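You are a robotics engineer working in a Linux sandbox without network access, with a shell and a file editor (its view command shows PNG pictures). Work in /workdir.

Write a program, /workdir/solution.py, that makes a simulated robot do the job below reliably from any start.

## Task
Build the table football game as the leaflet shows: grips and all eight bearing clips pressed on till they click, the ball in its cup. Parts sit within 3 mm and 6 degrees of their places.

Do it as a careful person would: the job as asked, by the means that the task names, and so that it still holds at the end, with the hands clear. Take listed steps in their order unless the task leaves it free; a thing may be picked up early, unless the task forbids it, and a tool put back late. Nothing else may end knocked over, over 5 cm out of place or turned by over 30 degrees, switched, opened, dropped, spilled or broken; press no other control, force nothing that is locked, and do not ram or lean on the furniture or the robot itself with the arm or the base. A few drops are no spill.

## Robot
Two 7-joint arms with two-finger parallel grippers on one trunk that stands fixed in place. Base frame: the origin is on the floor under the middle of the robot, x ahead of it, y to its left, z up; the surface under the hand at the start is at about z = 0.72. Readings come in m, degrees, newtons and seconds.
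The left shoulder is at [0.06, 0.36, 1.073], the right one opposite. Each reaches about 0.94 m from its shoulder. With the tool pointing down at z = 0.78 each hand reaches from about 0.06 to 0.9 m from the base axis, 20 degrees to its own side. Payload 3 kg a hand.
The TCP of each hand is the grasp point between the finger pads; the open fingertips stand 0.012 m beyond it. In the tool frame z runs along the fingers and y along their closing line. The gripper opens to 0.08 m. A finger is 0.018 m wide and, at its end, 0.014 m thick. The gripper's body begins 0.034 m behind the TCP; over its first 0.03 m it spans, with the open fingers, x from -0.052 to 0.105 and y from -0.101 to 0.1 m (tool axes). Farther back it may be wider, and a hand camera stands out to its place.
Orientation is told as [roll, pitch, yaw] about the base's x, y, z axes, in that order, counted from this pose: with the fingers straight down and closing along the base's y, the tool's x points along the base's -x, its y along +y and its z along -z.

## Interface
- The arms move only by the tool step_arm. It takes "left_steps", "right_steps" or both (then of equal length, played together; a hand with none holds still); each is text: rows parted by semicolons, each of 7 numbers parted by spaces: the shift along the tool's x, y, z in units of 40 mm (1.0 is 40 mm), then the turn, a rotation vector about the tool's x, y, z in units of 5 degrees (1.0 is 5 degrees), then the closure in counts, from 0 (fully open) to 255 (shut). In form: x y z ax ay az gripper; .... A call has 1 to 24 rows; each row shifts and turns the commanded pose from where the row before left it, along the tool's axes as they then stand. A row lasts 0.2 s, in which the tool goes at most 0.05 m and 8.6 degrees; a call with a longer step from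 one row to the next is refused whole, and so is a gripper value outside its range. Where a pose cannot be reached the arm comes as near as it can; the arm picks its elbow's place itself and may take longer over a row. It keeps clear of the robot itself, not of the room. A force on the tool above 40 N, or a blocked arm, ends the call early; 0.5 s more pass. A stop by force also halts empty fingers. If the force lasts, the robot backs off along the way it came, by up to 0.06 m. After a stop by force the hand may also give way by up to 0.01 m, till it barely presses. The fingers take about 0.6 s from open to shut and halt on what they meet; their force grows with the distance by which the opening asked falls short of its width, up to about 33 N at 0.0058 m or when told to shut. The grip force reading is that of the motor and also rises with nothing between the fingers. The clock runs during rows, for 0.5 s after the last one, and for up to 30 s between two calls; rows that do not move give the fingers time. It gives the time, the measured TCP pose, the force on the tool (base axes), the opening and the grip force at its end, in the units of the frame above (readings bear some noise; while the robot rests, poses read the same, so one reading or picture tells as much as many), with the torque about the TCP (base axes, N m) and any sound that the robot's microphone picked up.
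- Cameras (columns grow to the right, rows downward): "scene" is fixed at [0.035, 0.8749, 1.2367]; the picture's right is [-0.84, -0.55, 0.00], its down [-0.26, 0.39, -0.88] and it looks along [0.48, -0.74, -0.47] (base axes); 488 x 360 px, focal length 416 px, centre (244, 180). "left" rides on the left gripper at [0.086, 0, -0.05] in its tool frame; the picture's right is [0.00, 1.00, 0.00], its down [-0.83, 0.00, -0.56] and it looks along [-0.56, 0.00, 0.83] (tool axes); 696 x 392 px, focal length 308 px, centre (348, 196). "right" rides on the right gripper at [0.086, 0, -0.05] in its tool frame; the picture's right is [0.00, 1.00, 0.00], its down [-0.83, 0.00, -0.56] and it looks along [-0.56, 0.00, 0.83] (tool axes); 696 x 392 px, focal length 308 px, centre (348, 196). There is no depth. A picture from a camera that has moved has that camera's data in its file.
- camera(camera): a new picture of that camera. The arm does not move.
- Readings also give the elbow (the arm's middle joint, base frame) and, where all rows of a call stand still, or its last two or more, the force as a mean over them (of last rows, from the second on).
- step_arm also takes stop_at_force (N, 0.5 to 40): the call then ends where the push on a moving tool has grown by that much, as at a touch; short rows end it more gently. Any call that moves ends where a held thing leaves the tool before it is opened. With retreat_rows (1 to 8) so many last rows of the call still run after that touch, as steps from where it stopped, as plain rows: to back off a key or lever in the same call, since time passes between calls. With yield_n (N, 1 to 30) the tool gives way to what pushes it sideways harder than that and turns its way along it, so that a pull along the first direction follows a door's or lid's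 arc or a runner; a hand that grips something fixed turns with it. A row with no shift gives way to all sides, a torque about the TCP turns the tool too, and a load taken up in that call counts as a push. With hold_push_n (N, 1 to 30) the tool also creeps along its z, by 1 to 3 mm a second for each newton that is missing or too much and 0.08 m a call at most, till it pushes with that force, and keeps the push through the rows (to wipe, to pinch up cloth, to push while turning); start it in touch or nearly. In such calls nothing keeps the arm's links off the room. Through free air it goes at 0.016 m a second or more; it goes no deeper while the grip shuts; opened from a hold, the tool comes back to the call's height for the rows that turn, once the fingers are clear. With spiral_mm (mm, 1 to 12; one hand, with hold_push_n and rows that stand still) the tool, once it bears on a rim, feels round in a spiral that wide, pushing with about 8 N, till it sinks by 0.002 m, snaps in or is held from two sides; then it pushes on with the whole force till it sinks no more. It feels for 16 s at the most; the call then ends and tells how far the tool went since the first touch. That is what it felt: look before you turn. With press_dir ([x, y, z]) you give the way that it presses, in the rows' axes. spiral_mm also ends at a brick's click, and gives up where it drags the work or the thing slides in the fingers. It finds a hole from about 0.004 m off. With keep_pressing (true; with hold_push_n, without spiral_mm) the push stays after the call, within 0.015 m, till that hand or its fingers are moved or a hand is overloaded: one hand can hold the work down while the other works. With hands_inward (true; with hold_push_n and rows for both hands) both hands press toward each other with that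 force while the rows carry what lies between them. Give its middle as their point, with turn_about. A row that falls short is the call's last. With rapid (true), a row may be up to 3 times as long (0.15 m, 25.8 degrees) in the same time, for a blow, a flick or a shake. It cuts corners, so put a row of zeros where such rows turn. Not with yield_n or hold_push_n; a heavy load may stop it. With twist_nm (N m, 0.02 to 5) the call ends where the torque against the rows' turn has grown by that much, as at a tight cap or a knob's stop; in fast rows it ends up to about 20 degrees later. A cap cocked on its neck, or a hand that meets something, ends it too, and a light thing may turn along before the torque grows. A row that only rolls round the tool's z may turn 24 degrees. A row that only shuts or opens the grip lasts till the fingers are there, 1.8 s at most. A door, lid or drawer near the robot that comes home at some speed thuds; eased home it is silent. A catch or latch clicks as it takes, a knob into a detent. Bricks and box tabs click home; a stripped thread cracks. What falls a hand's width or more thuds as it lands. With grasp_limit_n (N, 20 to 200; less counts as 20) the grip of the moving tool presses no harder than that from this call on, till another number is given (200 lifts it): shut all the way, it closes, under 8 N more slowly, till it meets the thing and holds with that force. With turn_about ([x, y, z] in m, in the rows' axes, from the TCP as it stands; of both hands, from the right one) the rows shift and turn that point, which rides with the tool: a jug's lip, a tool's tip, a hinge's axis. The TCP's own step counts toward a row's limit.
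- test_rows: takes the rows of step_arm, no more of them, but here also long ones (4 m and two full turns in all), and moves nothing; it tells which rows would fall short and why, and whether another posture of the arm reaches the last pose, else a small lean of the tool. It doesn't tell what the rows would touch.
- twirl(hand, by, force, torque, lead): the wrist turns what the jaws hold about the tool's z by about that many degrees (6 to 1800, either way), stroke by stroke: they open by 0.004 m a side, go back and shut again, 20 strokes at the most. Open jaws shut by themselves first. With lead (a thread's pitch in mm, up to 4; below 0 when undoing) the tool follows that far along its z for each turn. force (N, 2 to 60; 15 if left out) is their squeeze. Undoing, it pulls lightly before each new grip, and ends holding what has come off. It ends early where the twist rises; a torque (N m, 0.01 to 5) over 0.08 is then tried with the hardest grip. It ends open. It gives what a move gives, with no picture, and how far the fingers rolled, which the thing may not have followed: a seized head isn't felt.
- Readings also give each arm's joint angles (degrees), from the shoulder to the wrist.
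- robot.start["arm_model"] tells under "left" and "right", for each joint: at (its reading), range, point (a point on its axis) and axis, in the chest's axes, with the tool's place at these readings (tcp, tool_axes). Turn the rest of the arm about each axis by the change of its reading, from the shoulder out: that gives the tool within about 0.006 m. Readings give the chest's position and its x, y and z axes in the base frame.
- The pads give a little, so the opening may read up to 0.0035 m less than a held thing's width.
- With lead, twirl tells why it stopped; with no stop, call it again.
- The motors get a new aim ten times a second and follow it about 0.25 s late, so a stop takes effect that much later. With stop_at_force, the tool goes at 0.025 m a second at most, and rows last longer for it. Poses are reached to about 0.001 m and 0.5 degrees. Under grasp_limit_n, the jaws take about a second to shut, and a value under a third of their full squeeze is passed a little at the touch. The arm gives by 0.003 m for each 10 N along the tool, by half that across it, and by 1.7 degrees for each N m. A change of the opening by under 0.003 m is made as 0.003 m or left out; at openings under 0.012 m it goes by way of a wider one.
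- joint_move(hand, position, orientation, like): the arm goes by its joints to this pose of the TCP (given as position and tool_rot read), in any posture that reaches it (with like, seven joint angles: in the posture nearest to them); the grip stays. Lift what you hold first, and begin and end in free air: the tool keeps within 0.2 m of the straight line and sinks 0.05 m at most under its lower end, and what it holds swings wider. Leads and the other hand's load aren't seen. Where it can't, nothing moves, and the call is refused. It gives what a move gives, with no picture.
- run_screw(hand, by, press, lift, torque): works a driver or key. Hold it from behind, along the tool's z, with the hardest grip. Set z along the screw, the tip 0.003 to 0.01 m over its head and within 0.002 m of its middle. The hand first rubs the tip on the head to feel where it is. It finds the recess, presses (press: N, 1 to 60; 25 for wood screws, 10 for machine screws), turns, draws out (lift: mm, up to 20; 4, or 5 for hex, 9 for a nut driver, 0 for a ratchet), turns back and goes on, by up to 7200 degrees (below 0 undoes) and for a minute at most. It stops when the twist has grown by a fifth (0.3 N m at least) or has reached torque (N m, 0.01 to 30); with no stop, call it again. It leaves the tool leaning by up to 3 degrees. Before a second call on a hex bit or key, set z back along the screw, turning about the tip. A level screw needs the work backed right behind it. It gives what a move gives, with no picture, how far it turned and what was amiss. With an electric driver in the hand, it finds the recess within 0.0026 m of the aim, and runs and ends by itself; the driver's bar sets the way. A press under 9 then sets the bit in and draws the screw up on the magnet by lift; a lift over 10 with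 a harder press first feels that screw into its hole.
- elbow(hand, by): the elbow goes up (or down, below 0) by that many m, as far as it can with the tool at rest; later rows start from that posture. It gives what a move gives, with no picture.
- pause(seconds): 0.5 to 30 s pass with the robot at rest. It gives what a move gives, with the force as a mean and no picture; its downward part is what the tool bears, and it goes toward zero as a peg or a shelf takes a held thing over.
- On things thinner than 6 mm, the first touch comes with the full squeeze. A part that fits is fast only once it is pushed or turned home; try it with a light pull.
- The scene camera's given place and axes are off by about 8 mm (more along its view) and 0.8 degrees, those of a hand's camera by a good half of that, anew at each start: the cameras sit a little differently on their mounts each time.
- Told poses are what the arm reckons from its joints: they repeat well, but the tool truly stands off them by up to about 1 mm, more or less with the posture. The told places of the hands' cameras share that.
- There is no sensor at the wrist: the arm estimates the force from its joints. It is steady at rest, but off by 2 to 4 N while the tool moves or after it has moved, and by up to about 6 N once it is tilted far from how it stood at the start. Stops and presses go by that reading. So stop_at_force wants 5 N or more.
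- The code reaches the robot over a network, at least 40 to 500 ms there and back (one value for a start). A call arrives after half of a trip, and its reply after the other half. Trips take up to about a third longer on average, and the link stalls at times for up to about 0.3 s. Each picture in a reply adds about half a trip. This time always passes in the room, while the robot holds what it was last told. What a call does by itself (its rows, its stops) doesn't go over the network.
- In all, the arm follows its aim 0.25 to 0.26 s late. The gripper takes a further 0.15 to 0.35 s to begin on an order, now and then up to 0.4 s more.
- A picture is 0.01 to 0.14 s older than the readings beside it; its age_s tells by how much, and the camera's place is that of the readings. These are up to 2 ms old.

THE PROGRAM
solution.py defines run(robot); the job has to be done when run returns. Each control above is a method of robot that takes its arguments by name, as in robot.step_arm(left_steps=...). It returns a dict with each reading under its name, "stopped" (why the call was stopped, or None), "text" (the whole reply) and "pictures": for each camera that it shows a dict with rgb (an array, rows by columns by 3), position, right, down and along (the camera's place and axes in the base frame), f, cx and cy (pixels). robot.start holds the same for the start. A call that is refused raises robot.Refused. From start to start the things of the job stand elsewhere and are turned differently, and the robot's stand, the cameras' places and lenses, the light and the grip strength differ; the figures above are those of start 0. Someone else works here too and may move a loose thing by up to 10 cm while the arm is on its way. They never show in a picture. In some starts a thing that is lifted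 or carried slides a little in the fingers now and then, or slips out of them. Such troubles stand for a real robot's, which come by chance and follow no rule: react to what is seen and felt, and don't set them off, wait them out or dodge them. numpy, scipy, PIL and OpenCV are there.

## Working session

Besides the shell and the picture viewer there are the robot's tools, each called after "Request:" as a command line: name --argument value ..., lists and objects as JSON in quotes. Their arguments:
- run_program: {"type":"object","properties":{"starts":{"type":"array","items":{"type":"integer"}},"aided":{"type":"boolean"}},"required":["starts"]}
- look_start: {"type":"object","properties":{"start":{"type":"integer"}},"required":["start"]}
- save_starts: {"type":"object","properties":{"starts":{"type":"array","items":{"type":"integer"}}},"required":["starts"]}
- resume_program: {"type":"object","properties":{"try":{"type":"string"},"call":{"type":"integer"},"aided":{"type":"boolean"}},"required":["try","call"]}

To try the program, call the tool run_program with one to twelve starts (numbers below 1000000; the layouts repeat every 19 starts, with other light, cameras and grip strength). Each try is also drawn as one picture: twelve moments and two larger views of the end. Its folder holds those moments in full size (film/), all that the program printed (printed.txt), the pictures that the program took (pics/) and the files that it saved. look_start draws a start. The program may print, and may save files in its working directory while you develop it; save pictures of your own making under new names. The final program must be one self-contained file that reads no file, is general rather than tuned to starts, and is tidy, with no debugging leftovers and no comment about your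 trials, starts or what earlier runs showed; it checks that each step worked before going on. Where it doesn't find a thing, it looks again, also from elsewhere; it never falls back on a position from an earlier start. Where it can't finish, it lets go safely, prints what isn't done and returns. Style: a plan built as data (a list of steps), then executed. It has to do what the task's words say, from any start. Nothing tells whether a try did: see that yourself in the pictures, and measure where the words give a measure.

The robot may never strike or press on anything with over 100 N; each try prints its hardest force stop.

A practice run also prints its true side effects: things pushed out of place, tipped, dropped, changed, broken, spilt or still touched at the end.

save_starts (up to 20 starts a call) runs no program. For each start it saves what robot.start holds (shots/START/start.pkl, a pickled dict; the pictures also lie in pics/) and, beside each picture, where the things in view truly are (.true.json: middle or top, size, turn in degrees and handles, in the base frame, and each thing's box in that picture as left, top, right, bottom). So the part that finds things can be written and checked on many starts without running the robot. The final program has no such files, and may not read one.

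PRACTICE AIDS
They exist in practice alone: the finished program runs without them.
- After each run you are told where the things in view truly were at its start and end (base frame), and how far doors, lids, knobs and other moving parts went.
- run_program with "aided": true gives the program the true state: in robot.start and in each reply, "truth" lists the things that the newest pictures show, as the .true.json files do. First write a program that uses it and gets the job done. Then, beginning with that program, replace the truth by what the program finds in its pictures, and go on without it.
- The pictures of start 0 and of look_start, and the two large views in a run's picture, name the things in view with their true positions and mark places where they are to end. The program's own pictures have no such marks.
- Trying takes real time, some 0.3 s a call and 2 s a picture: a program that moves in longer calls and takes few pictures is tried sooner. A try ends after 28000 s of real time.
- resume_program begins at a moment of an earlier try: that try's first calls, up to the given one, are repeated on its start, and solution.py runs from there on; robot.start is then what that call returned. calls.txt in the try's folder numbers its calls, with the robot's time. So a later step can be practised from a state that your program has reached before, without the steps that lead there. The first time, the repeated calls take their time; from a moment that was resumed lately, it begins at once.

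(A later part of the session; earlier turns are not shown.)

Request:
run_program --starts '[201,202,204,205,206,207,209,212,213,214,215,216]' --aided true

```text
start 201: the program ran to its end; ended at 1467 s after 958 calls; force stops 0; side effects: none; picture: runs/030_start201/film.png
truly, at the start (base frame, m): table football frame middle [0.598, -0.045, 0.763], turned 88.0 degrees; keeper rod middle [0.69, -0.388, 0.763], turned 90.0 degrees; striker rod middle [0.75, -0.388, 0.763], turned -90.0 degrees; red goal middle [0.543, -0.463, 0.744], turned 114.0 degrees; striker rod middle [0.69, 0.308, 0.763], turned 90.0 degrees; keeper rod middle [0.75, 0.308, 0.763], turned -90.0 degrees; blue goal middle [0.52, 0.277, 0.744], turned -106.0 degrees; game ball middle [0.635, 0.149, 0.73], turned -104.0 degrees; rod grip middle [0.6, -0.286, 0.73], turned 120.0 degrees; rod grip middle [0.609, -0.435, 0.73], turned 118.0 degrees; bearing clip middle [0.468, -0.325, 0.729], turned 91.0 degrees; bearing clip middle [0.522, -0.292, 0.729], turned 142.0 degrees; bearing clip middle [0.468, -0.234, 0.729], turned 54.0 degrees; bearing clip middle [0.631, -0.218, 0.729], turned -132.0 degrees; rod grip middle [0.595, 0.214, 0.73], turned -38.0 degrees; rod grip middle [0.599, 0.331, 0.73], turned -19.0 degrees
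truly, at the end (base frame, m): table football frame middle [0.598, -0.045, 0.763], turned 89.0 degrees; keeper rod middle [0.698, -0.032, 0.771], turned 179.0 degrees; striker rod middle [0.565, -0.028, 0.771], turned -2.0 degrees; red goal middle [0.75, -0.045, 0.757], turned -91.0 degrees; striker rod middle [0.631, -0.056, 0.771], turned 3.0 degrees; keeper rod middle [0.498, -0.052, 0.771], turned -1.0 degrees; blue goal middle [0.447, -0.038, 0.757], turned 89.0 degrees; game ball middle [0.595, -0.133, 0.811], turned -101.0 degrees; rod grip middle [0.702, 0.107, 0.782], turned 179.0 degrees; rod grip middle [0.568, 0.111, 0.782], turned -1.0 degrees; bearing clip middle [0.562, -0.132, 0.796], turned -91.0 degrees; bearing clip middle [0.696, -0.135, 0.796], turned 89.0 degrees; bearing clip middle [0.63, -0.134, 0.796], turned 89.0 degrees; rod grip middle [0.494, -0.191, 0.782], turned -1.0 degrees; rod grip middle [0.628, -0.195, 0.782], turned 0.0 degrees; bearing clip middle [0.7, 0.047, 0.796], turned 89.0 degrees
built
calls 958 t 1467 cpu 166 real 1778

start 202: the program ran to its end; ended at 1737 s after 1112 calls; force stops 0; side effects: none; picture: runs/030_start202/film.png
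truly, at the start (base frame, m): table football frame middle [0.447, 0.027, 0.763], turned 89.0 degrees; keeper rod middle [0.54, -0.338, 0.763], turned 90.0 degrees; striker rod middle [0.6, -0.338, 0.763], turned -90.0 degrees; red goal middle [0.66, -0.024, 0.744], turned 97.0 degrees; striker rod middle [0.54, 0.358, 0.763], turned 90.0 degrees; keeper rod middle [0.6, 0.358, 0.763], turned -90.0 degrees; blue goal middle [0.309, 0.296, 0.744], turned -79.0 degrees; game ball middle [0.477, 0.205, 0.73], turned -53.0 degrees; rod grip middle [0.32, -0.273, 0.73], turned 131.0 degrees; rod grip middle [0.488, -0.315, 0.73], turned 174.0 degrees; bearing clip middle [0.534, -0.137, 0.729], turned -58.0 degrees; bearing clip middle [0.43, -0.122, 0.729], turned -153.0 degrees; bearing clip middle [0.371, -0.14, 0.729], turned 70.0 degrees; bearing clip middle [0.355, -0.358, 0.729], turned -97.0 degrees; rod grip middle [0.46, 0.455, 0.73], turned -50.0 degrees; bearing clip middle [0.35, 0.477, 0.729], turned 11.0 degrees
truly, at the end (base frame, m): table football frame middle [0.447, 0.027, 0.763], turned 89.0 degrees; keeper rod middle [0.547, 0.043, 0.771], turned -1.0 degrees; striker rod middle [0.413, 0.045, 0.771], turned 179.0 degrees; red goal middle [0.599, 0.028, 0.757], turned -90.0 degrees; striker rod middle [0.48, 0.018, 0.771], turned 179.0 degrees; keeper rod middle [0.347, 0.019, 0.771], turned -1.0 degrees; blue goal middle [0.295, 0.033, 0.757], turned 89.0 degrees; game ball middle [0.446, -0.06, 0.811], turned 51.0 degrees; rod grip middle [0.549, 0.181, 0.782], turned -1.0 degrees; bearing clip middle [0.479, -0.061, 0.796], turned -91.0 degrees; bearing clip middle [0.545, -0.062, 0.796], turned -91.0 degrees; bearing clip middle [0.411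, -0.06, 0.796], turned -91.0 degrees; bearing clip middle [0.348, 0.123, 0.796], turned -91.0 degrees; rod grip middle [0.344, -0.12, 0.782], turned -1.0 degrees; rod grip middle [0.478, -0.121, 0.782], turned 177.0 degrees; bearing clip middle [0.548, 0.12, 0.796], turned 89.0 degrees
lower red goal: the left hand fell short by 1 mm (stopped in row 3 (left hand): the held thing left the tool; the commanded pose is now the measured one)
press blue grip on the blue keeper rod: the right hand fell short by 57 mm (None)
built
calls 1112 t 1736 cpu 220 real 2092

start 204: the program ran to its end; ended at 1353 s after 878 calls; force stops 0; side effects: none; picture: runs/030_start204/film.png
truly, at the start (base frame, m): table football frame middle [0.606, -0.079, 0.763], turned -91.0 degrees; keeper rod middle [0.69, -0.438, 0.763], turned 90.0 degrees; striker rod middle [0.75, -0.438, 0.763], turned -90.0 degrees; red goal middle [0.739, -0.236, 0.744], turned 3.0 degrees; striker rod middle [0.69, 0.258, 0.763], turned 90.0 degrees; keeper rod middle [0.75, 0.258, 0.763], turned -90.0 degrees; blue goal middle [0.549, 0.093, 0.744], turned 164.0 degrees; game ball middle [0.458, 0.189, 0.73], turned -148.0 degrees; rod grip middle [0.601, -0.396, 0.73], turned 177.0 degrees; rod grip middle [0.527, -0.513, 0.73], turned 122.0 degrees; bearing clip middle [0.818, -0.266, 0.729], turned 90.0 degrees; bearing clip middle [0.484, -0.277, 0.729], turned -170.0 degrees; bearing clip middle [0.652, -0.256, 0.729], turned -72.0 degrees; bearing clip middle [0.58, -0.458, 0.729], turned 142.0 degrees; rod grip middle [0.625, 0.216, 0.73], turned -47.0 degrees; rod grip middle [0.569, 0.176, 0.73], turned -44.0 degrees
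truly, at the end (base frame, m): table football frame middle [0.604, -0.08, 0.763], turned -91.0 degrees; keeper rod middle [0.504, -0.095, 0.771], turned -1.0 degrees; striker rod middle [0.638, -0.099, 0.771], turned 54.0 degrees; red goal middle [0.453, -0.081, 0.757], turned 89.0 degrees; striker rod middle [0.571, -0.07, 0.771], turned -71.0 degrees; keeper rod middle [0.705, -0.073, 0.771], turned 179.0 degrees; blue goal middle [0.757, -0.086, 0.757], turned -91.0 degrees; game ball middle [0.606, 0.008, 0.811], turned -150.0 degrees; rod grip middle [0.635, -0.238, 0.782], turned -1.0 degrees; rod grip middle [0.501, -0.234, 0.782], turned 179.0 degrees; bearing clip middle [0.702, -0.176, 0.796], turned -91.0 degrees; bearing clip middle [0.706, 0.006, 0.796], turned 89.0 degrees; bearing clip middle [0.503, -0.172, 0.796], turned 88.0 degrees; bearing clip middle [0.569, -0.174, 0.796], turned -92.0 degrees; rod grip middle [0.708, 0.066, 0.782], turned 179.0 degrees; rod grip middle [0.574, 0.069, 0.782], turned -1.0 degrees
press clip on the red striker rod at the cup's wall: the fingers did not shut on the clip as they should
built
calls 878 t 1353 cpu 132 real 1743

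start 205: the program ran to its end; ended at 1268 s after 815 calls; force stops 0; side effects: none; picture: runs/030_start205/film.png
truly, at the start (base frame, m): table football frame middle [0.478, -0.113, 0.763], turned -91.0 degrees; keeper rod middle [0.54, -0.438, 0.763], turned 90.0 degrees; striker rod middle [0.6, -0.438, 0.763], turned -90.0 degrees; red goal middle [0.657, -0.278, 0.744], turned -72.0 degrees; striker rod middle [0.54, 0.258, 0.763], turned 90.0 degrees; keeper rod middle [0.6, 0.258, 0.763], turned -90.0 degrees; blue goal middle [0.663, 0.23, 0.744], turned -136.0 degrees; game ball middle [0.293, 0.366, 0.73], turned 71.0 degrees; rod grip middle [0.334, -0.337, 0.73], turned -174.0 degrees; rod grip middle [0.402, -0.529, 0.73], turned 111.0 degrees; bearing clip middle [0.437, 0.025, 0.729], turned 69.0 degrees; bearing clip middle [0.468, -0.374, 0.729], turned -69.0 degrees; bearing clip middle [0.44, -0.317, 0.729], turned -121.0 degrees; bearing clip middle [0.317, -0.467, 0.729], turned 4.0 degrees; rod grip middle [0.487, 0.24, 0.73], turned -29.0 degrees; rod grip middle [0.461, 0.344, 0.73], turned 1.0 degrees
truly, at the end (base frame, m): table football frame middle [0.48, -0.113, 0.763], turned -91.0 degrees; keeper rod middle [0.379, -0.127, 0.771], turned -1.0 degrees; striker rod middle [0.513, -0.13, 0.771], turned 177.0 degrees; red goal middle [0.328, -0.113, 0.757], turned 89.0 degrees; striker rod middle [0.446, -0.103, 0.771], turned -110.0 degrees; keeper rod middle [0.58, -0.105, 0.771], turned 179.0 degrees; blue goal middle [0.631, -0.118, 0.757], turned -91.0 degrees; game ball middle [0.481, -0.025, 0.811], turned 70.0 degrees; rod grip middle [0.51, -0.269, 0.782], turned -1.0 degrees; rod grip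 middle [0.376, -0.266, 0.782], turned -1.0 degrees; bearing clip middle [0.578, -0.209, 0.796], turned -91.0 degrees; bearing clip middle [0.378, -0.205, 0.796], turned 89.0 degrees; bearing clip middle [0.444, -0.206, 0.796], turned -91.0 degrees; bearing clip middle [0.512, -0.208, 0.796], turned 89.0 degrees; rod grip middle [0.449, 0.036, 0.782], turned -2.0 degrees; rod grip middle [0.583, 0.034, 0.782], turned -1.0 degrees
make room: the fingers did not shut on the clip as they should
built
calls 815 t 1268 cpu 132 real 1347

start 206: the program ran to its end; ended at 1413 s after 889 calls; force stops 0; side effects: none; picture: runs/030_start206/film.png
truly, at the start (base frame, m): table football frame middle [0.545, -0.003, 0.763], turned -102.0 degrees; keeper rod middle [0.59, -0.388, 0.763], turned 90.0 degrees; striker rod middle [0.65, -0.388, 0.763], turned -90.0 degrees; red goal middle [0.361, -0.436, 0.744], turned 130.0 degrees; striker rod middle [0.59, 0.308, 0.763], turned 90.0 degrees; keeper rod middle [0.65, 0.308, 0.763], turned -90.0 degrees; blue goal middle [0.387, 0.201, 0.744], turned 2.0 degrees; game ball middle [0.465, 0.455, 0.73], turned 139.0 degrees; rod grip middle [0.536, -0.282, 0.73], turned 164.0 degrees; rod grip middle [0.537, -0.42, 0.73], turned 173.0 degrees; bearing clip middle [0.376, -0.186, 0.729], turned 137.0 degrees; bearing clip middle [0.451, -0.227, 0.729], turned -36.0 degrees; bearing clip middle [0.433, -0.408, 0.729], turned -121.0 degrees; bearing clip middle [0.564, -0.208, 0.729], turned -156.0 degrees; rod grip middle [0.542, 0.227, 0.73], turned -46.0 degrees; rod grip middle [0.504, 0.354, 0.73], turned -32.0 degrees
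truly, at the end (base frame, m): table football frame middle [0.544, -0.002, 0.763], turned -102.0 degrees; keeper rod middle [0.443, 0.003, 0.771], turned -12.0 degrees; striker rod middle [0.574, -0.026, 0.771], turned 164.0 degrees; red goal middle [0.395, 0.026, 0.757], turned 78.0 degrees; striker rod middle [0.513, 0.015, 0.771], turned -19.0 degrees; keeper rod middle [0.644, -0.013, 0.771], turned 168.0 degrees; blue goal middle [0.693, -0.036, 0.757], turned -102.0 degrees; game ball middle [0.562, 0.083, 0.811], turned -179.0 degrees; rod grip middle [0.414, -0.133, 0.782], turned -12.0 degrees; rod grip middle [0.545, -0.162, 0.782], turned 168.0 degrees; bearing clip middle [0.427, -0.074, 0.796], turned 78.0 degrees; bearing clip middle [0.66, 0.063, 0.796], turned -102.0 degrees; bearing clip middle [0.492, -0.087, 0.796], turned 78.0 degrees; bearing clip middle [0.595, 0.077, 0.796], turned -102.0 degrees; bearing clip middle [0.464, 0.104, 0.796], turned -102.0 degrees; bearing clip middle [0.529, 0.091, 0.796], turned -102.0 degrees
place ball: the ball could not be taken
built
calls 889 t 1412 cpu 194 real 1490

start 207: the program ran to its end; ended at 1182 s after 802 calls; force stops 0; side effects: none; picture: runs/030_start207/film.png
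truly, at the start (base frame, m): table football frame middle [0.57, 0.011, 0.763], turned -78.0 degrees; keeper rod middle [0.64, -0.338, 0.763], turned 90.0 degrees; striker rod middle [0.7, -0.338, 0.763], turned -90.0 degrees; red goal middle [0.552, -0.285, 0.744], turned -61.0 degrees; striker rod middle [0.64, 0.358, 0.763], turned 90.0 degrees; keeper rod middle [0.7, 0.358, 0.763], turned -90.0 degrees; blue goal middle [0.796, 0.248, 0.744], turned -71.0 degrees; game ball middle [0.457, 0.543, 0.73], turned -27.0 degrees; rod grip middle [0.476, -0.198, 0.73], turned 114.0 degrees; rod grip middle [0.476, -0.352, 0.73], turned 167.0 degrees; bearing clip middle [0.576, -0.213, 0.729], turned 74.0 degrees; bearing clip middle [0.419, -0.417, 0.729], turned 147.0 degrees; bearing clip middle [0.767, -0.171, 0.729], turned -98.0 degrees; bearing clip middle [0.456, -0.279, 0.729], turned 0.0 degrees; rod grip middle [0.548, 0.315, 0.73], turned -38.0 degrees; rod grip middle [0.525, 0.41, 0.73], turned -27.0 degrees
truly, at the end (base frame, m): table football frame middle [0.569, 0.012, 0.763], turned -77.0 degrees; keeper rod middle [0.475, -0.027, 0.771], turned 13.0 degrees; striker rod middle [0.606, 0.004, 0.771], turned -169.0 degrees; red goal middle [0.422, -0.025, 0.757], turned 103.0 degrees; striker rod middle [0.534, 0.012, 0.771], turned 7.0 degrees; keeper rod middle [0.664, 0.044, 0.771], turned 13.0 degrees; blue goal middle [0.718, 0.042, 0.757], turned -78.0 degrees; game ball middle [0.551, 0.097, 0.811], turned 118.0 degrees; rod grip middle [0.505, -0.162, 0.782], turned 13.0 degrees; rod grip middle [0.636, -0.132, 0.782], turned 13.0 degrees; bearing clip middle [0.557, -0.088, 0.796], turned 103.0 degrees; bearing clip middle [0.623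, -0.073, 0.796], turned 103.0 degrees; bearing clip middle [0.583, 0.104, 0.796], turned -77.0 degrees; bearing clip middle [0.492, -0.102, 0.796], turned -77.0 degrees; rod grip middle [0.504, 0.147, 0.782], turned -167.0 degrees; bearing clip middle [0.517, 0.09, 0.796], turned 103.0 degrees
built
calls 802 t 1182 cpu 129 real 1540

start 209: the program ran to its end; ended at 1852 s after 1069 calls; force stops 0; side effects: none; picture: runs/030_start209/film.png
truly, at the start (base frame, m): table football frame middle [0.498, 0.045, 0.763], turned -91.0 degrees; keeper rod middle [0.54, -0.338, 0.763], turned 90.0 degrees; striker rod middle [0.6, -0.338, 0.763], turned -90.0 degrees; red goal middle [0.587, -0.154, 0.744], turned 88.0 degrees; striker rod middle [0.54, 0.358, 0.763], turned 90.0 degrees; keeper rod middle [0.6, 0.358, 0.763], turned -90.0 degrees; blue goal middle [0.39, 0.344, 0.744], turned 151.0 degrees; game ball middle [0.695, 0.374, 0.73], turned 124.0 degrees; rod grip middle [0.448, -0.315, 0.73], turned 137.0 degrees; rod grip middle [0.32, -0.267, 0.73], turned 157.0 degrees; bearing clip middle [0.428, -0.203, 0.729], turned -38.0 degrees; bearing clip middle [0.482, -0.132, 0.729], turned 164.0 degrees; bearing clip middle [0.396, -0.283, 0.729], turned -104.0 degrees; bearing clip middle [0.489, -0.389, 0.729], turned -61.0 degrees; rod grip middle [0.453, 0.271, 0.73], turned -61.0 degrees; rod grip middle [0.427, 0.448, 0.73], turned -55.0 degrees
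truly, at the end (base frame, m): table football frame middle [0.496, 0.045, 0.763], turned -91.0 degrees; keeper rod middle [0.396, 0.031, 0.771], turned -1.0 degrees; striker rod middle [0.53, 0.029, 0.771], turned -1.0 degrees; red goal middle [0.344, 0.044, 0.757], turned 89.0 degrees; striker rod middle [0.463, 0.056, 0.771], turned -1.0 degrees; keeper rod middle [0.596, 0.053, 0.771], turned 179.0 degrees; blue goal middle [0.648, 0.038, 0.757], turned -91.0 degrees; game ball middle [0.498, 0.131, 0.811], turned 125.0 degrees; rod grip middle [0.392, -0.108, 0.782], turned -1.0 degrees; rod grip middle [0.527, -0.11, 0.782], turned 178.0 degrees; bearing clip middle [0.531, 0.132, 0.796], turned 89.0 degrees; bearing clip middle [0.597, 0.13, 0.796], turned -91.0 degrees; bearing clip middle [0.46, -0.049, 0.796], turned -91.0 degrees; bearing clip middle [0.528, -0.05, 0.796], turned 89.0 degrees; rod grip middle [0.465, 0.195, 0.782], turned -1.0 degrees; rod grip middle [0.599, 0.192, 0.782], turned 179.0 degrees
press clip on the red striker rod at the cup's wall: the right hand fell short by 1 mm (stopped in row 3 (right hand): the held thing left the tool; the commanded pose is now the measured one)
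press red grip on the red keeper rod: the right hand fell short by 1 mm (stopped in row 3 (right hand): the held thing left the tool; the commanded pose is now the measured one)
built
calls 1069 t 1852 cpu 218 real 2285

start 212: the program ran to its end; ended at 1300 s after 833 calls; force stops 0; side effects: none; picture: runs/030_start212/film.png
truly, at the start (base frame, m): table football frame middle [0.583, -0.048, 0.763], turned -96.0 degrees; keeper rod middle [0.64, -0.438, 0.763], turned 90.0 degrees; striker rod middle [0.7, -0.438, 0.763], turned -90.0 degrees; red goal middle [0.477, -0.498, 0.744], turned 109.0 degrees; striker rod middle [0.64, 0.258, 0.763], turned 90.0 degrees; keeper rod middle [0.7, 0.258, 0.763], turned -90.0 degrees; blue goal middle [0.568, 0.13, 0.744], turned -12.0 degrees; game ball middle [0.424, 0.195, 0.73], turned -159.0 degrees; rod grip middle [0.461, -0.275, 0.73], turned 140.0 degrees; rod grip middle [0.524, -0.406, 0.73], turned 132.0 degrees; bearing clip middle [0.546, -0.26, 0.729], turned 42.0 degrees; bearing clip middle [0.506, -0.308, 0.729], turned -12.0 degrees; bearing clip middle [0.386, -0.351, 0.729], turned -89.0 degrees; bearing clip middle [0.542, -0.204, 0.729], turned -84.0 degrees; rod grip middle [0.492, 0.191, 0.73], turned -37.0 degrees; rod grip middle [0.6, 0.263, 0.73], turned -45.0 degrees
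truly, at the end (base frame, m): table football frame middle [0.583, -0.048, 0.763], turned -96.0 degrees; keeper rod middle [0.481, -0.055, 0.771], turned -6.0 degrees; striker rod middle [0.615, -0.068, 0.771], turned 70.0 degrees; red goal middle [0.431, -0.036, 0.757], turned 84.0 degrees; striker rod middle [0.55, -0.037, 0.771], turned -95.0 degrees; keeper rod middle [0.684, -0.05, 0.771], turned 174.0 degrees; blue goal middle [0.734, -0.067, 0.757], turned -96.0 degrees; game ball middle [0.592, 0.039, 0.811], turned -73.0 degrees; rod grip middle [0.467, -0.193, 0.782], turned 174.0 degrees; rod grip middle [0.6, -0.207, 0.782], turned -4.0 degrees; bearing clip middle [0.539, -0.138, 0.796], turned 84.0 degrees; bearing clip middle [0.692, 0.029, 0.796], turned -96.0 degrees; bearing clip middle [0.607, -0.145, 0.796], turned -96.0 degrees; bearing clip middle [0.474, -0.132, 0.796], turned 84.0 degrees; rod grip middle [0.565, 0.101, 0.782], turned 174.0 degrees; rod grip middle [0.698, 0.089, 0.782], turned 175.0 degrees
press clip on the red keeper rod at the wall without the cup: the fingers did not shut on the clip as they should
built
calls 833 t 1300 cpu 134 real 1732

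start 213: the program ran to its end; ended at 1333 s after 766 calls; force stops 1, the hardest at 40 N; side effects: none; picture: runs/030_start213/film.png
truly, at the start (base frame, m): table football frame middle [0.562, -0.001, 0.763], turned -93.0 degrees; keeper rod middle [0.59, -0.338, 0.763], turned 90.0 degrees; striker rod middle [0.65, -0.338, 0.763], turned -90.0 degrees; red goal middle [0.516, -0.179, 0.744], turned 121.0 degrees; striker rod middle [0.59, 0.358, 0.763], turned 90.0 degrees; keeper rod middle [0.65, 0.358, 0.763], turned -90.0 degrees; blue goal middle [0.339, 0.157, 0.744], turned 24.0 degrees; game ball middle [0.796, 0.303, 0.73], turned 152.0 degrees; rod grip middle [0.445, -0.253, 0.73], turned 114.0 degrees; rod grip middle [0.54, -0.31, 0.73], turned 167.0 degrees; bearing clip middle [0.398, -0.467, 0.729], turned -18.0 degrees; bearing clip middle [0.373, -0.192, 0.729], turned 159.0 degrees; bearing clip middle [0.358, -0.303, 0.729], turned 77.0 degrees; bearing clip middle [0.395, -0.345, 0.729], turned -116.0 degrees; rod grip middle [0.485, 0.298, 0.73], turned -50.0 degrees; rod grip middle [0.401, 0.313, 0.73], turned -3.0 degrees
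truly, at the end (base frame, m): table football frame middle [0.563, -0.001, 0.763], turned -93.0 degrees; keeper rod middle [0.462, -0.014, 0.771], turned -3.0 degrees; striker rod middle [0.596, -0.02, 0.771], turned 2.0 degrees; red goal middle [0.411, 0.002, 0.757], turned 87.0 degrees; striker rod middle [0.53, 0.008, 0.771], turned -20.0 degrees; keeper rod middle [0.664, 0.003, 0.771], turned 177.0 degrees; blue goal middle [0.715, -0.012, 0.757], turned -92.0 degrees; game ball middle [0.567, 0.086, 0.811], turned 51.0 degrees; rod grip middle [0.456, -0.153, 0.782], turned 177.0 degrees; rod grip middle [0.59, -0.159, 0.782], turned -2.0 degrees; bearing clip middle [0.593, -0.097, 0.796], turned -93.0 degrees; bearing clip middle [0.601, 0.085, 0.796], turned 87.0 degrees; bearing clip middle [0.459, -0.091, 0.796], turned 87.0 degrees; bearing clip middle [0.525, -0.094, 0.796], turned -93.0 degrees; rod grip middle [0.537, 0.147, 0.782], turned -6.0 degrees; rod grip middle [0.671, 0.142, 0.782], turned 177.0 degrees
press clip on the blue striker rod at the wall without the cup: the fingers did not shut on the clip as they should
built
calls 766 t 1333 cpu 134 real 1644

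start 214: the program ran to its end; ended at 1251 s after 823 calls; force stops 1, the hardest at 40 N; side effects: none; picture: runs/030_start214/film.png
truly, at the start (base frame, m): table football frame middle [0.552, -0.037, 0.763], turned -88.0 degrees; keeper rod middle [0.59, -0.388, 0.763], turned 90.0 degrees; striker rod middle [0.65, -0.388, 0.763], turned -90.0 degrees; red goal middle [0.467, -0.23, 0.744], turned 116.0 degrees; striker rod middle [0.59, 0.308, 0.763], turned 90.0 degrees; keeper rod middle [0.65, 0.308, 0.763], turned -90.0 degrees; blue goal middle [0.385, 0.413, 0.744], turned 12.0 degrees; game ball middle [0.442, 0.175, 0.73], turned 157.0 degrees; rod grip middle [0.449, -0.381, 0.73], turned 156.0 degrees; rod grip middle [0.405, -0.378, 0.73], turned 137.0 degrees; bearing clip middle [0.699, -0.256, 0.729], turned 142.0 degrees; bearing clip middle [0.717, -0.174, 0.729], turned 75.0 degrees; bearing clip middle [0.507, -0.425, 0.729], turned 86.0 degrees; bearing clip middle [0.495, -0.338, 0.729], turned 92.0 degrees; rod grip middle [0.495, 0.244, 0.73], turned -42.0 degrees; rod grip middle [0.544, 0.255, 0.73], turned -31.0 degrees
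truly, at the end (base frame, m): table football frame middle [0.549, -0.038, 0.763], turned -88.0 degrees; keeper rod middle [0.45, -0.058, 0.771], turned 2.0 degrees; striker rod middle [0.584, -0.055, 0.771], turned -178.0 degrees; red goal middle [0.398, -0.045, 0.757], turned 92.0 degrees; striker rod middle [0.516, -0.03, 0.771], turned 1.0 degrees; keeper rod middle [0.649, -0.027, 0.771], turned 2.0 degrees; blue goal middle [0.702, -0.037, 0.757], turned -88.0 degrees; game ball middle [0.547, 0.049, 0.811], turned -110.0 degrees; rod grip middle [0.588, -0.194, 0.782], turned 5.0 degrees; rod grip middle [0.453, -0.197, 0.782], turned 2.0 degrees; bearing clip middle [0.452, -0.135, 0.796], turned -89.0 degrees; bearing clip middle [0.647, 0.052, 0.796], turned 92.0 degrees; bearing clip middle [0.586, -0.131, 0.796], turned -89.0 degrees; bearing clip middle [0.518, -0.133, 0.796], turned 91.0 degrees; rod grip middle [0.512, 0.109, 0.782], turned -178.0 degrees; rod grip middle [0.645, 0.112, 0.782], turned -178.0 degrees
lower blue goal: the left hand has met something
built
calls 823 t 1251 cpu 150 real 1652

start 215: the program ran to its end; ended at 1333 s after 923 calls; force stops 0; side effects: none; picture: runs/030_start215/film.png
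truly, at the start (base frame, m): table football frame middle [0.596, 0.072, 0.763], turned -90.0 degrees; keeper rod middle [0.69, -0.288, 0.763], turned 90.0 degrees; striker rod middle [0.75, -0.288, 0.763], turned -90.0 degrees; red goal middle [0.779, -0.082, 0.744], turned 61.0 degrees; striker rod middle [0.69, 0.408, 0.763], turned 90.0 degrees; keeper rod middle [0.75, 0.408, 0.763], turned -90.0 degrees; blue goal middle [0.533, 0.225, 0.744], turned -81.0 degrees; game ball middle [0.584, 0.506, 0.73], turned 5.0 degrees; rod grip middle [0.639, -0.118, 0.73], turned -173.0 degrees; rod grip middle [0.463, -0.232, 0.73], turned 122.0 degrees; bearing clip middle [0.581, -0.185, 0.729], turned 48.0 degrees; bearing clip middle [0.493, -0.068, 0.729], turned -70.0 degrees; bearing clip middle [0.6, -0.396, 0.729], turned 167.0 degrees; bearing clip middle [0.524, -0.419, 0.729], turned -49.0 degrees; rod grip middle [0.615, 0.348, 0.73], turned -16.0 degrees; rod grip middle [0.547, 0.37, 0.73], turned -23.0 degrees
truly, at the end (base frame, m): table football frame middle [0.608, 0.072, 0.763], turned -91.0 degrees; keeper rod middle [0.508, 0.057, 0.771], turned -1.0 degrees; striker rod middle [0.642, 0.056, 0.771], turned -1.0 degrees; red goal middle [0.456, 0.071, 0.757], turned 89.0 degrees; striker rod middle [0.574, 0.082, 0.771], turned -1.0 degrees; keeper rod middle [0.708, 0.08, 0.771], turned 179.0 degrees; blue goal middle [0.76, 0.066, 0.757], turned -91.0 degrees; game ball middle [0.61, 0.16, 0.811], turned -135.0 degrees; rod grip middle [0.639, -0.083, 0.782], turned 0.0 degrees; rod grip middle [0.505, -0.082, 0.782], turned -1.0 degrees; bearing clip middle [0.643, 0.159, 0.796], turned -91.0 degrees; bearing clip middle [0.507, -0.021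, 0.796], turned -91.0 degrees; bearing clip middle [0.573, -0.022, 0.796], turned 89.0 degrees; bearing clip middle [0.641, -0.023, 0.796], turned -91.0 degrees; rod grip middle [0.576, 0.221, 0.782], turned -1.0 degrees; rod grip middle [0.711, 0.219, 0.782], turned -1.0 degrees
built
calls 923 t 1333 cpu 181 real 1752

start 216: the program ran to its end; ended at 1363 s after 867 calls; force stops 0; side effects: none; picture: runs/030_start216/film.png
truly, at the start (base frame, m): table football frame middle [0.62, 0.064, 0.763], turned -90.0 degrees; keeper rod middle [0.69, -0.288, 0.763], turned 90.0 degrees; striker rod middle [0.75, -0.288, 0.763], turned -90.0 degrees; red goal middle [0.548, -0.154, 0.744], turned 155.0 degrees; striker rod middle [0.69, 0.408, 0.763], turned 90.0 degrees; keeper rod middle [0.75, 0.408, 0.763], turned -90.0 degrees; blue goal middle [0.606, 0.28, 0.744], turned -41.0 degrees; game ball middle [0.518, 0.298, 0.73], turned -121.0 degrees; rod grip middle [0.613, -0.252, 0.73], turned 128.0 degrees; rod grip middle [0.526, -0.295, 0.73], turned 174.0 degrees; bearing clip middle [0.583, -0.074, 0.729], turned -14.0 degrees; bearing clip middle [0.48, -0.225, 0.729], turned 143.0 degrees; bearing clip middle [0.455, -0.28, 0.729], turned -124.0 degrees; bearing clip middle [0.64, -0.405, 0.729], turned 48.0 degrees; rod grip middle [0.527, 0.395, 0.73], turned -45.0 degrees; rod grip middle [0.466, 0.368, 0.73], turned -32.0 degrees
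truly, at the end (base frame, m): table football frame middle [0.621, 0.063, 0.763], turned -90.0 degrees; keeper rod middle [0.521, 0.047, 0.771], turned 0.0 degrees; striker rod middle [0.655, 0.048, 0.771], turned 145.0 degrees; red goal middle [0.469, 0.059, 0.757], turned 90.0 degrees; striker rod middle [0.587, 0.074, 0.771], turned -11.0 degrees; keeper rod middle [0.721, 0.073, 0.771], turned -180.0 degrees; blue goal middle [0.773, 0.06, 0.757], turned -90.0 degrees; game ball middle [0.622, 0.151, 0.811], turned 151.0 degrees; rod grip middle [0.655, -0.091, 0.782], turned 0.0 degrees; rod grip middle [0.521, -0.092, 0.782], turned 0.0 degrees; bearing clip middle [0.721, -0.031, 0.796], turned -90.0 degrees; bearing clip middle [0.521, -0.031, 0.796], turned 90.0 degrees; bearing clip middle [0.587, -0.031, 0.796], turned -90.0 degrees; bearing clip middle [0.655, -0.031, 0.796], turned -90.0 degrees; rod grip middle [0.587, 0.213, 0.782], turned 0.0 degrees; rod grip middle [0.721, 0.212, 0.782], turned -180.0 degrees
lower red goal: the right arm was stopped: stopped (right hand): the held thing left the tool; the commanded pose is now the measured one
built
calls 867 t 1363 cpu 175 real 1714
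```

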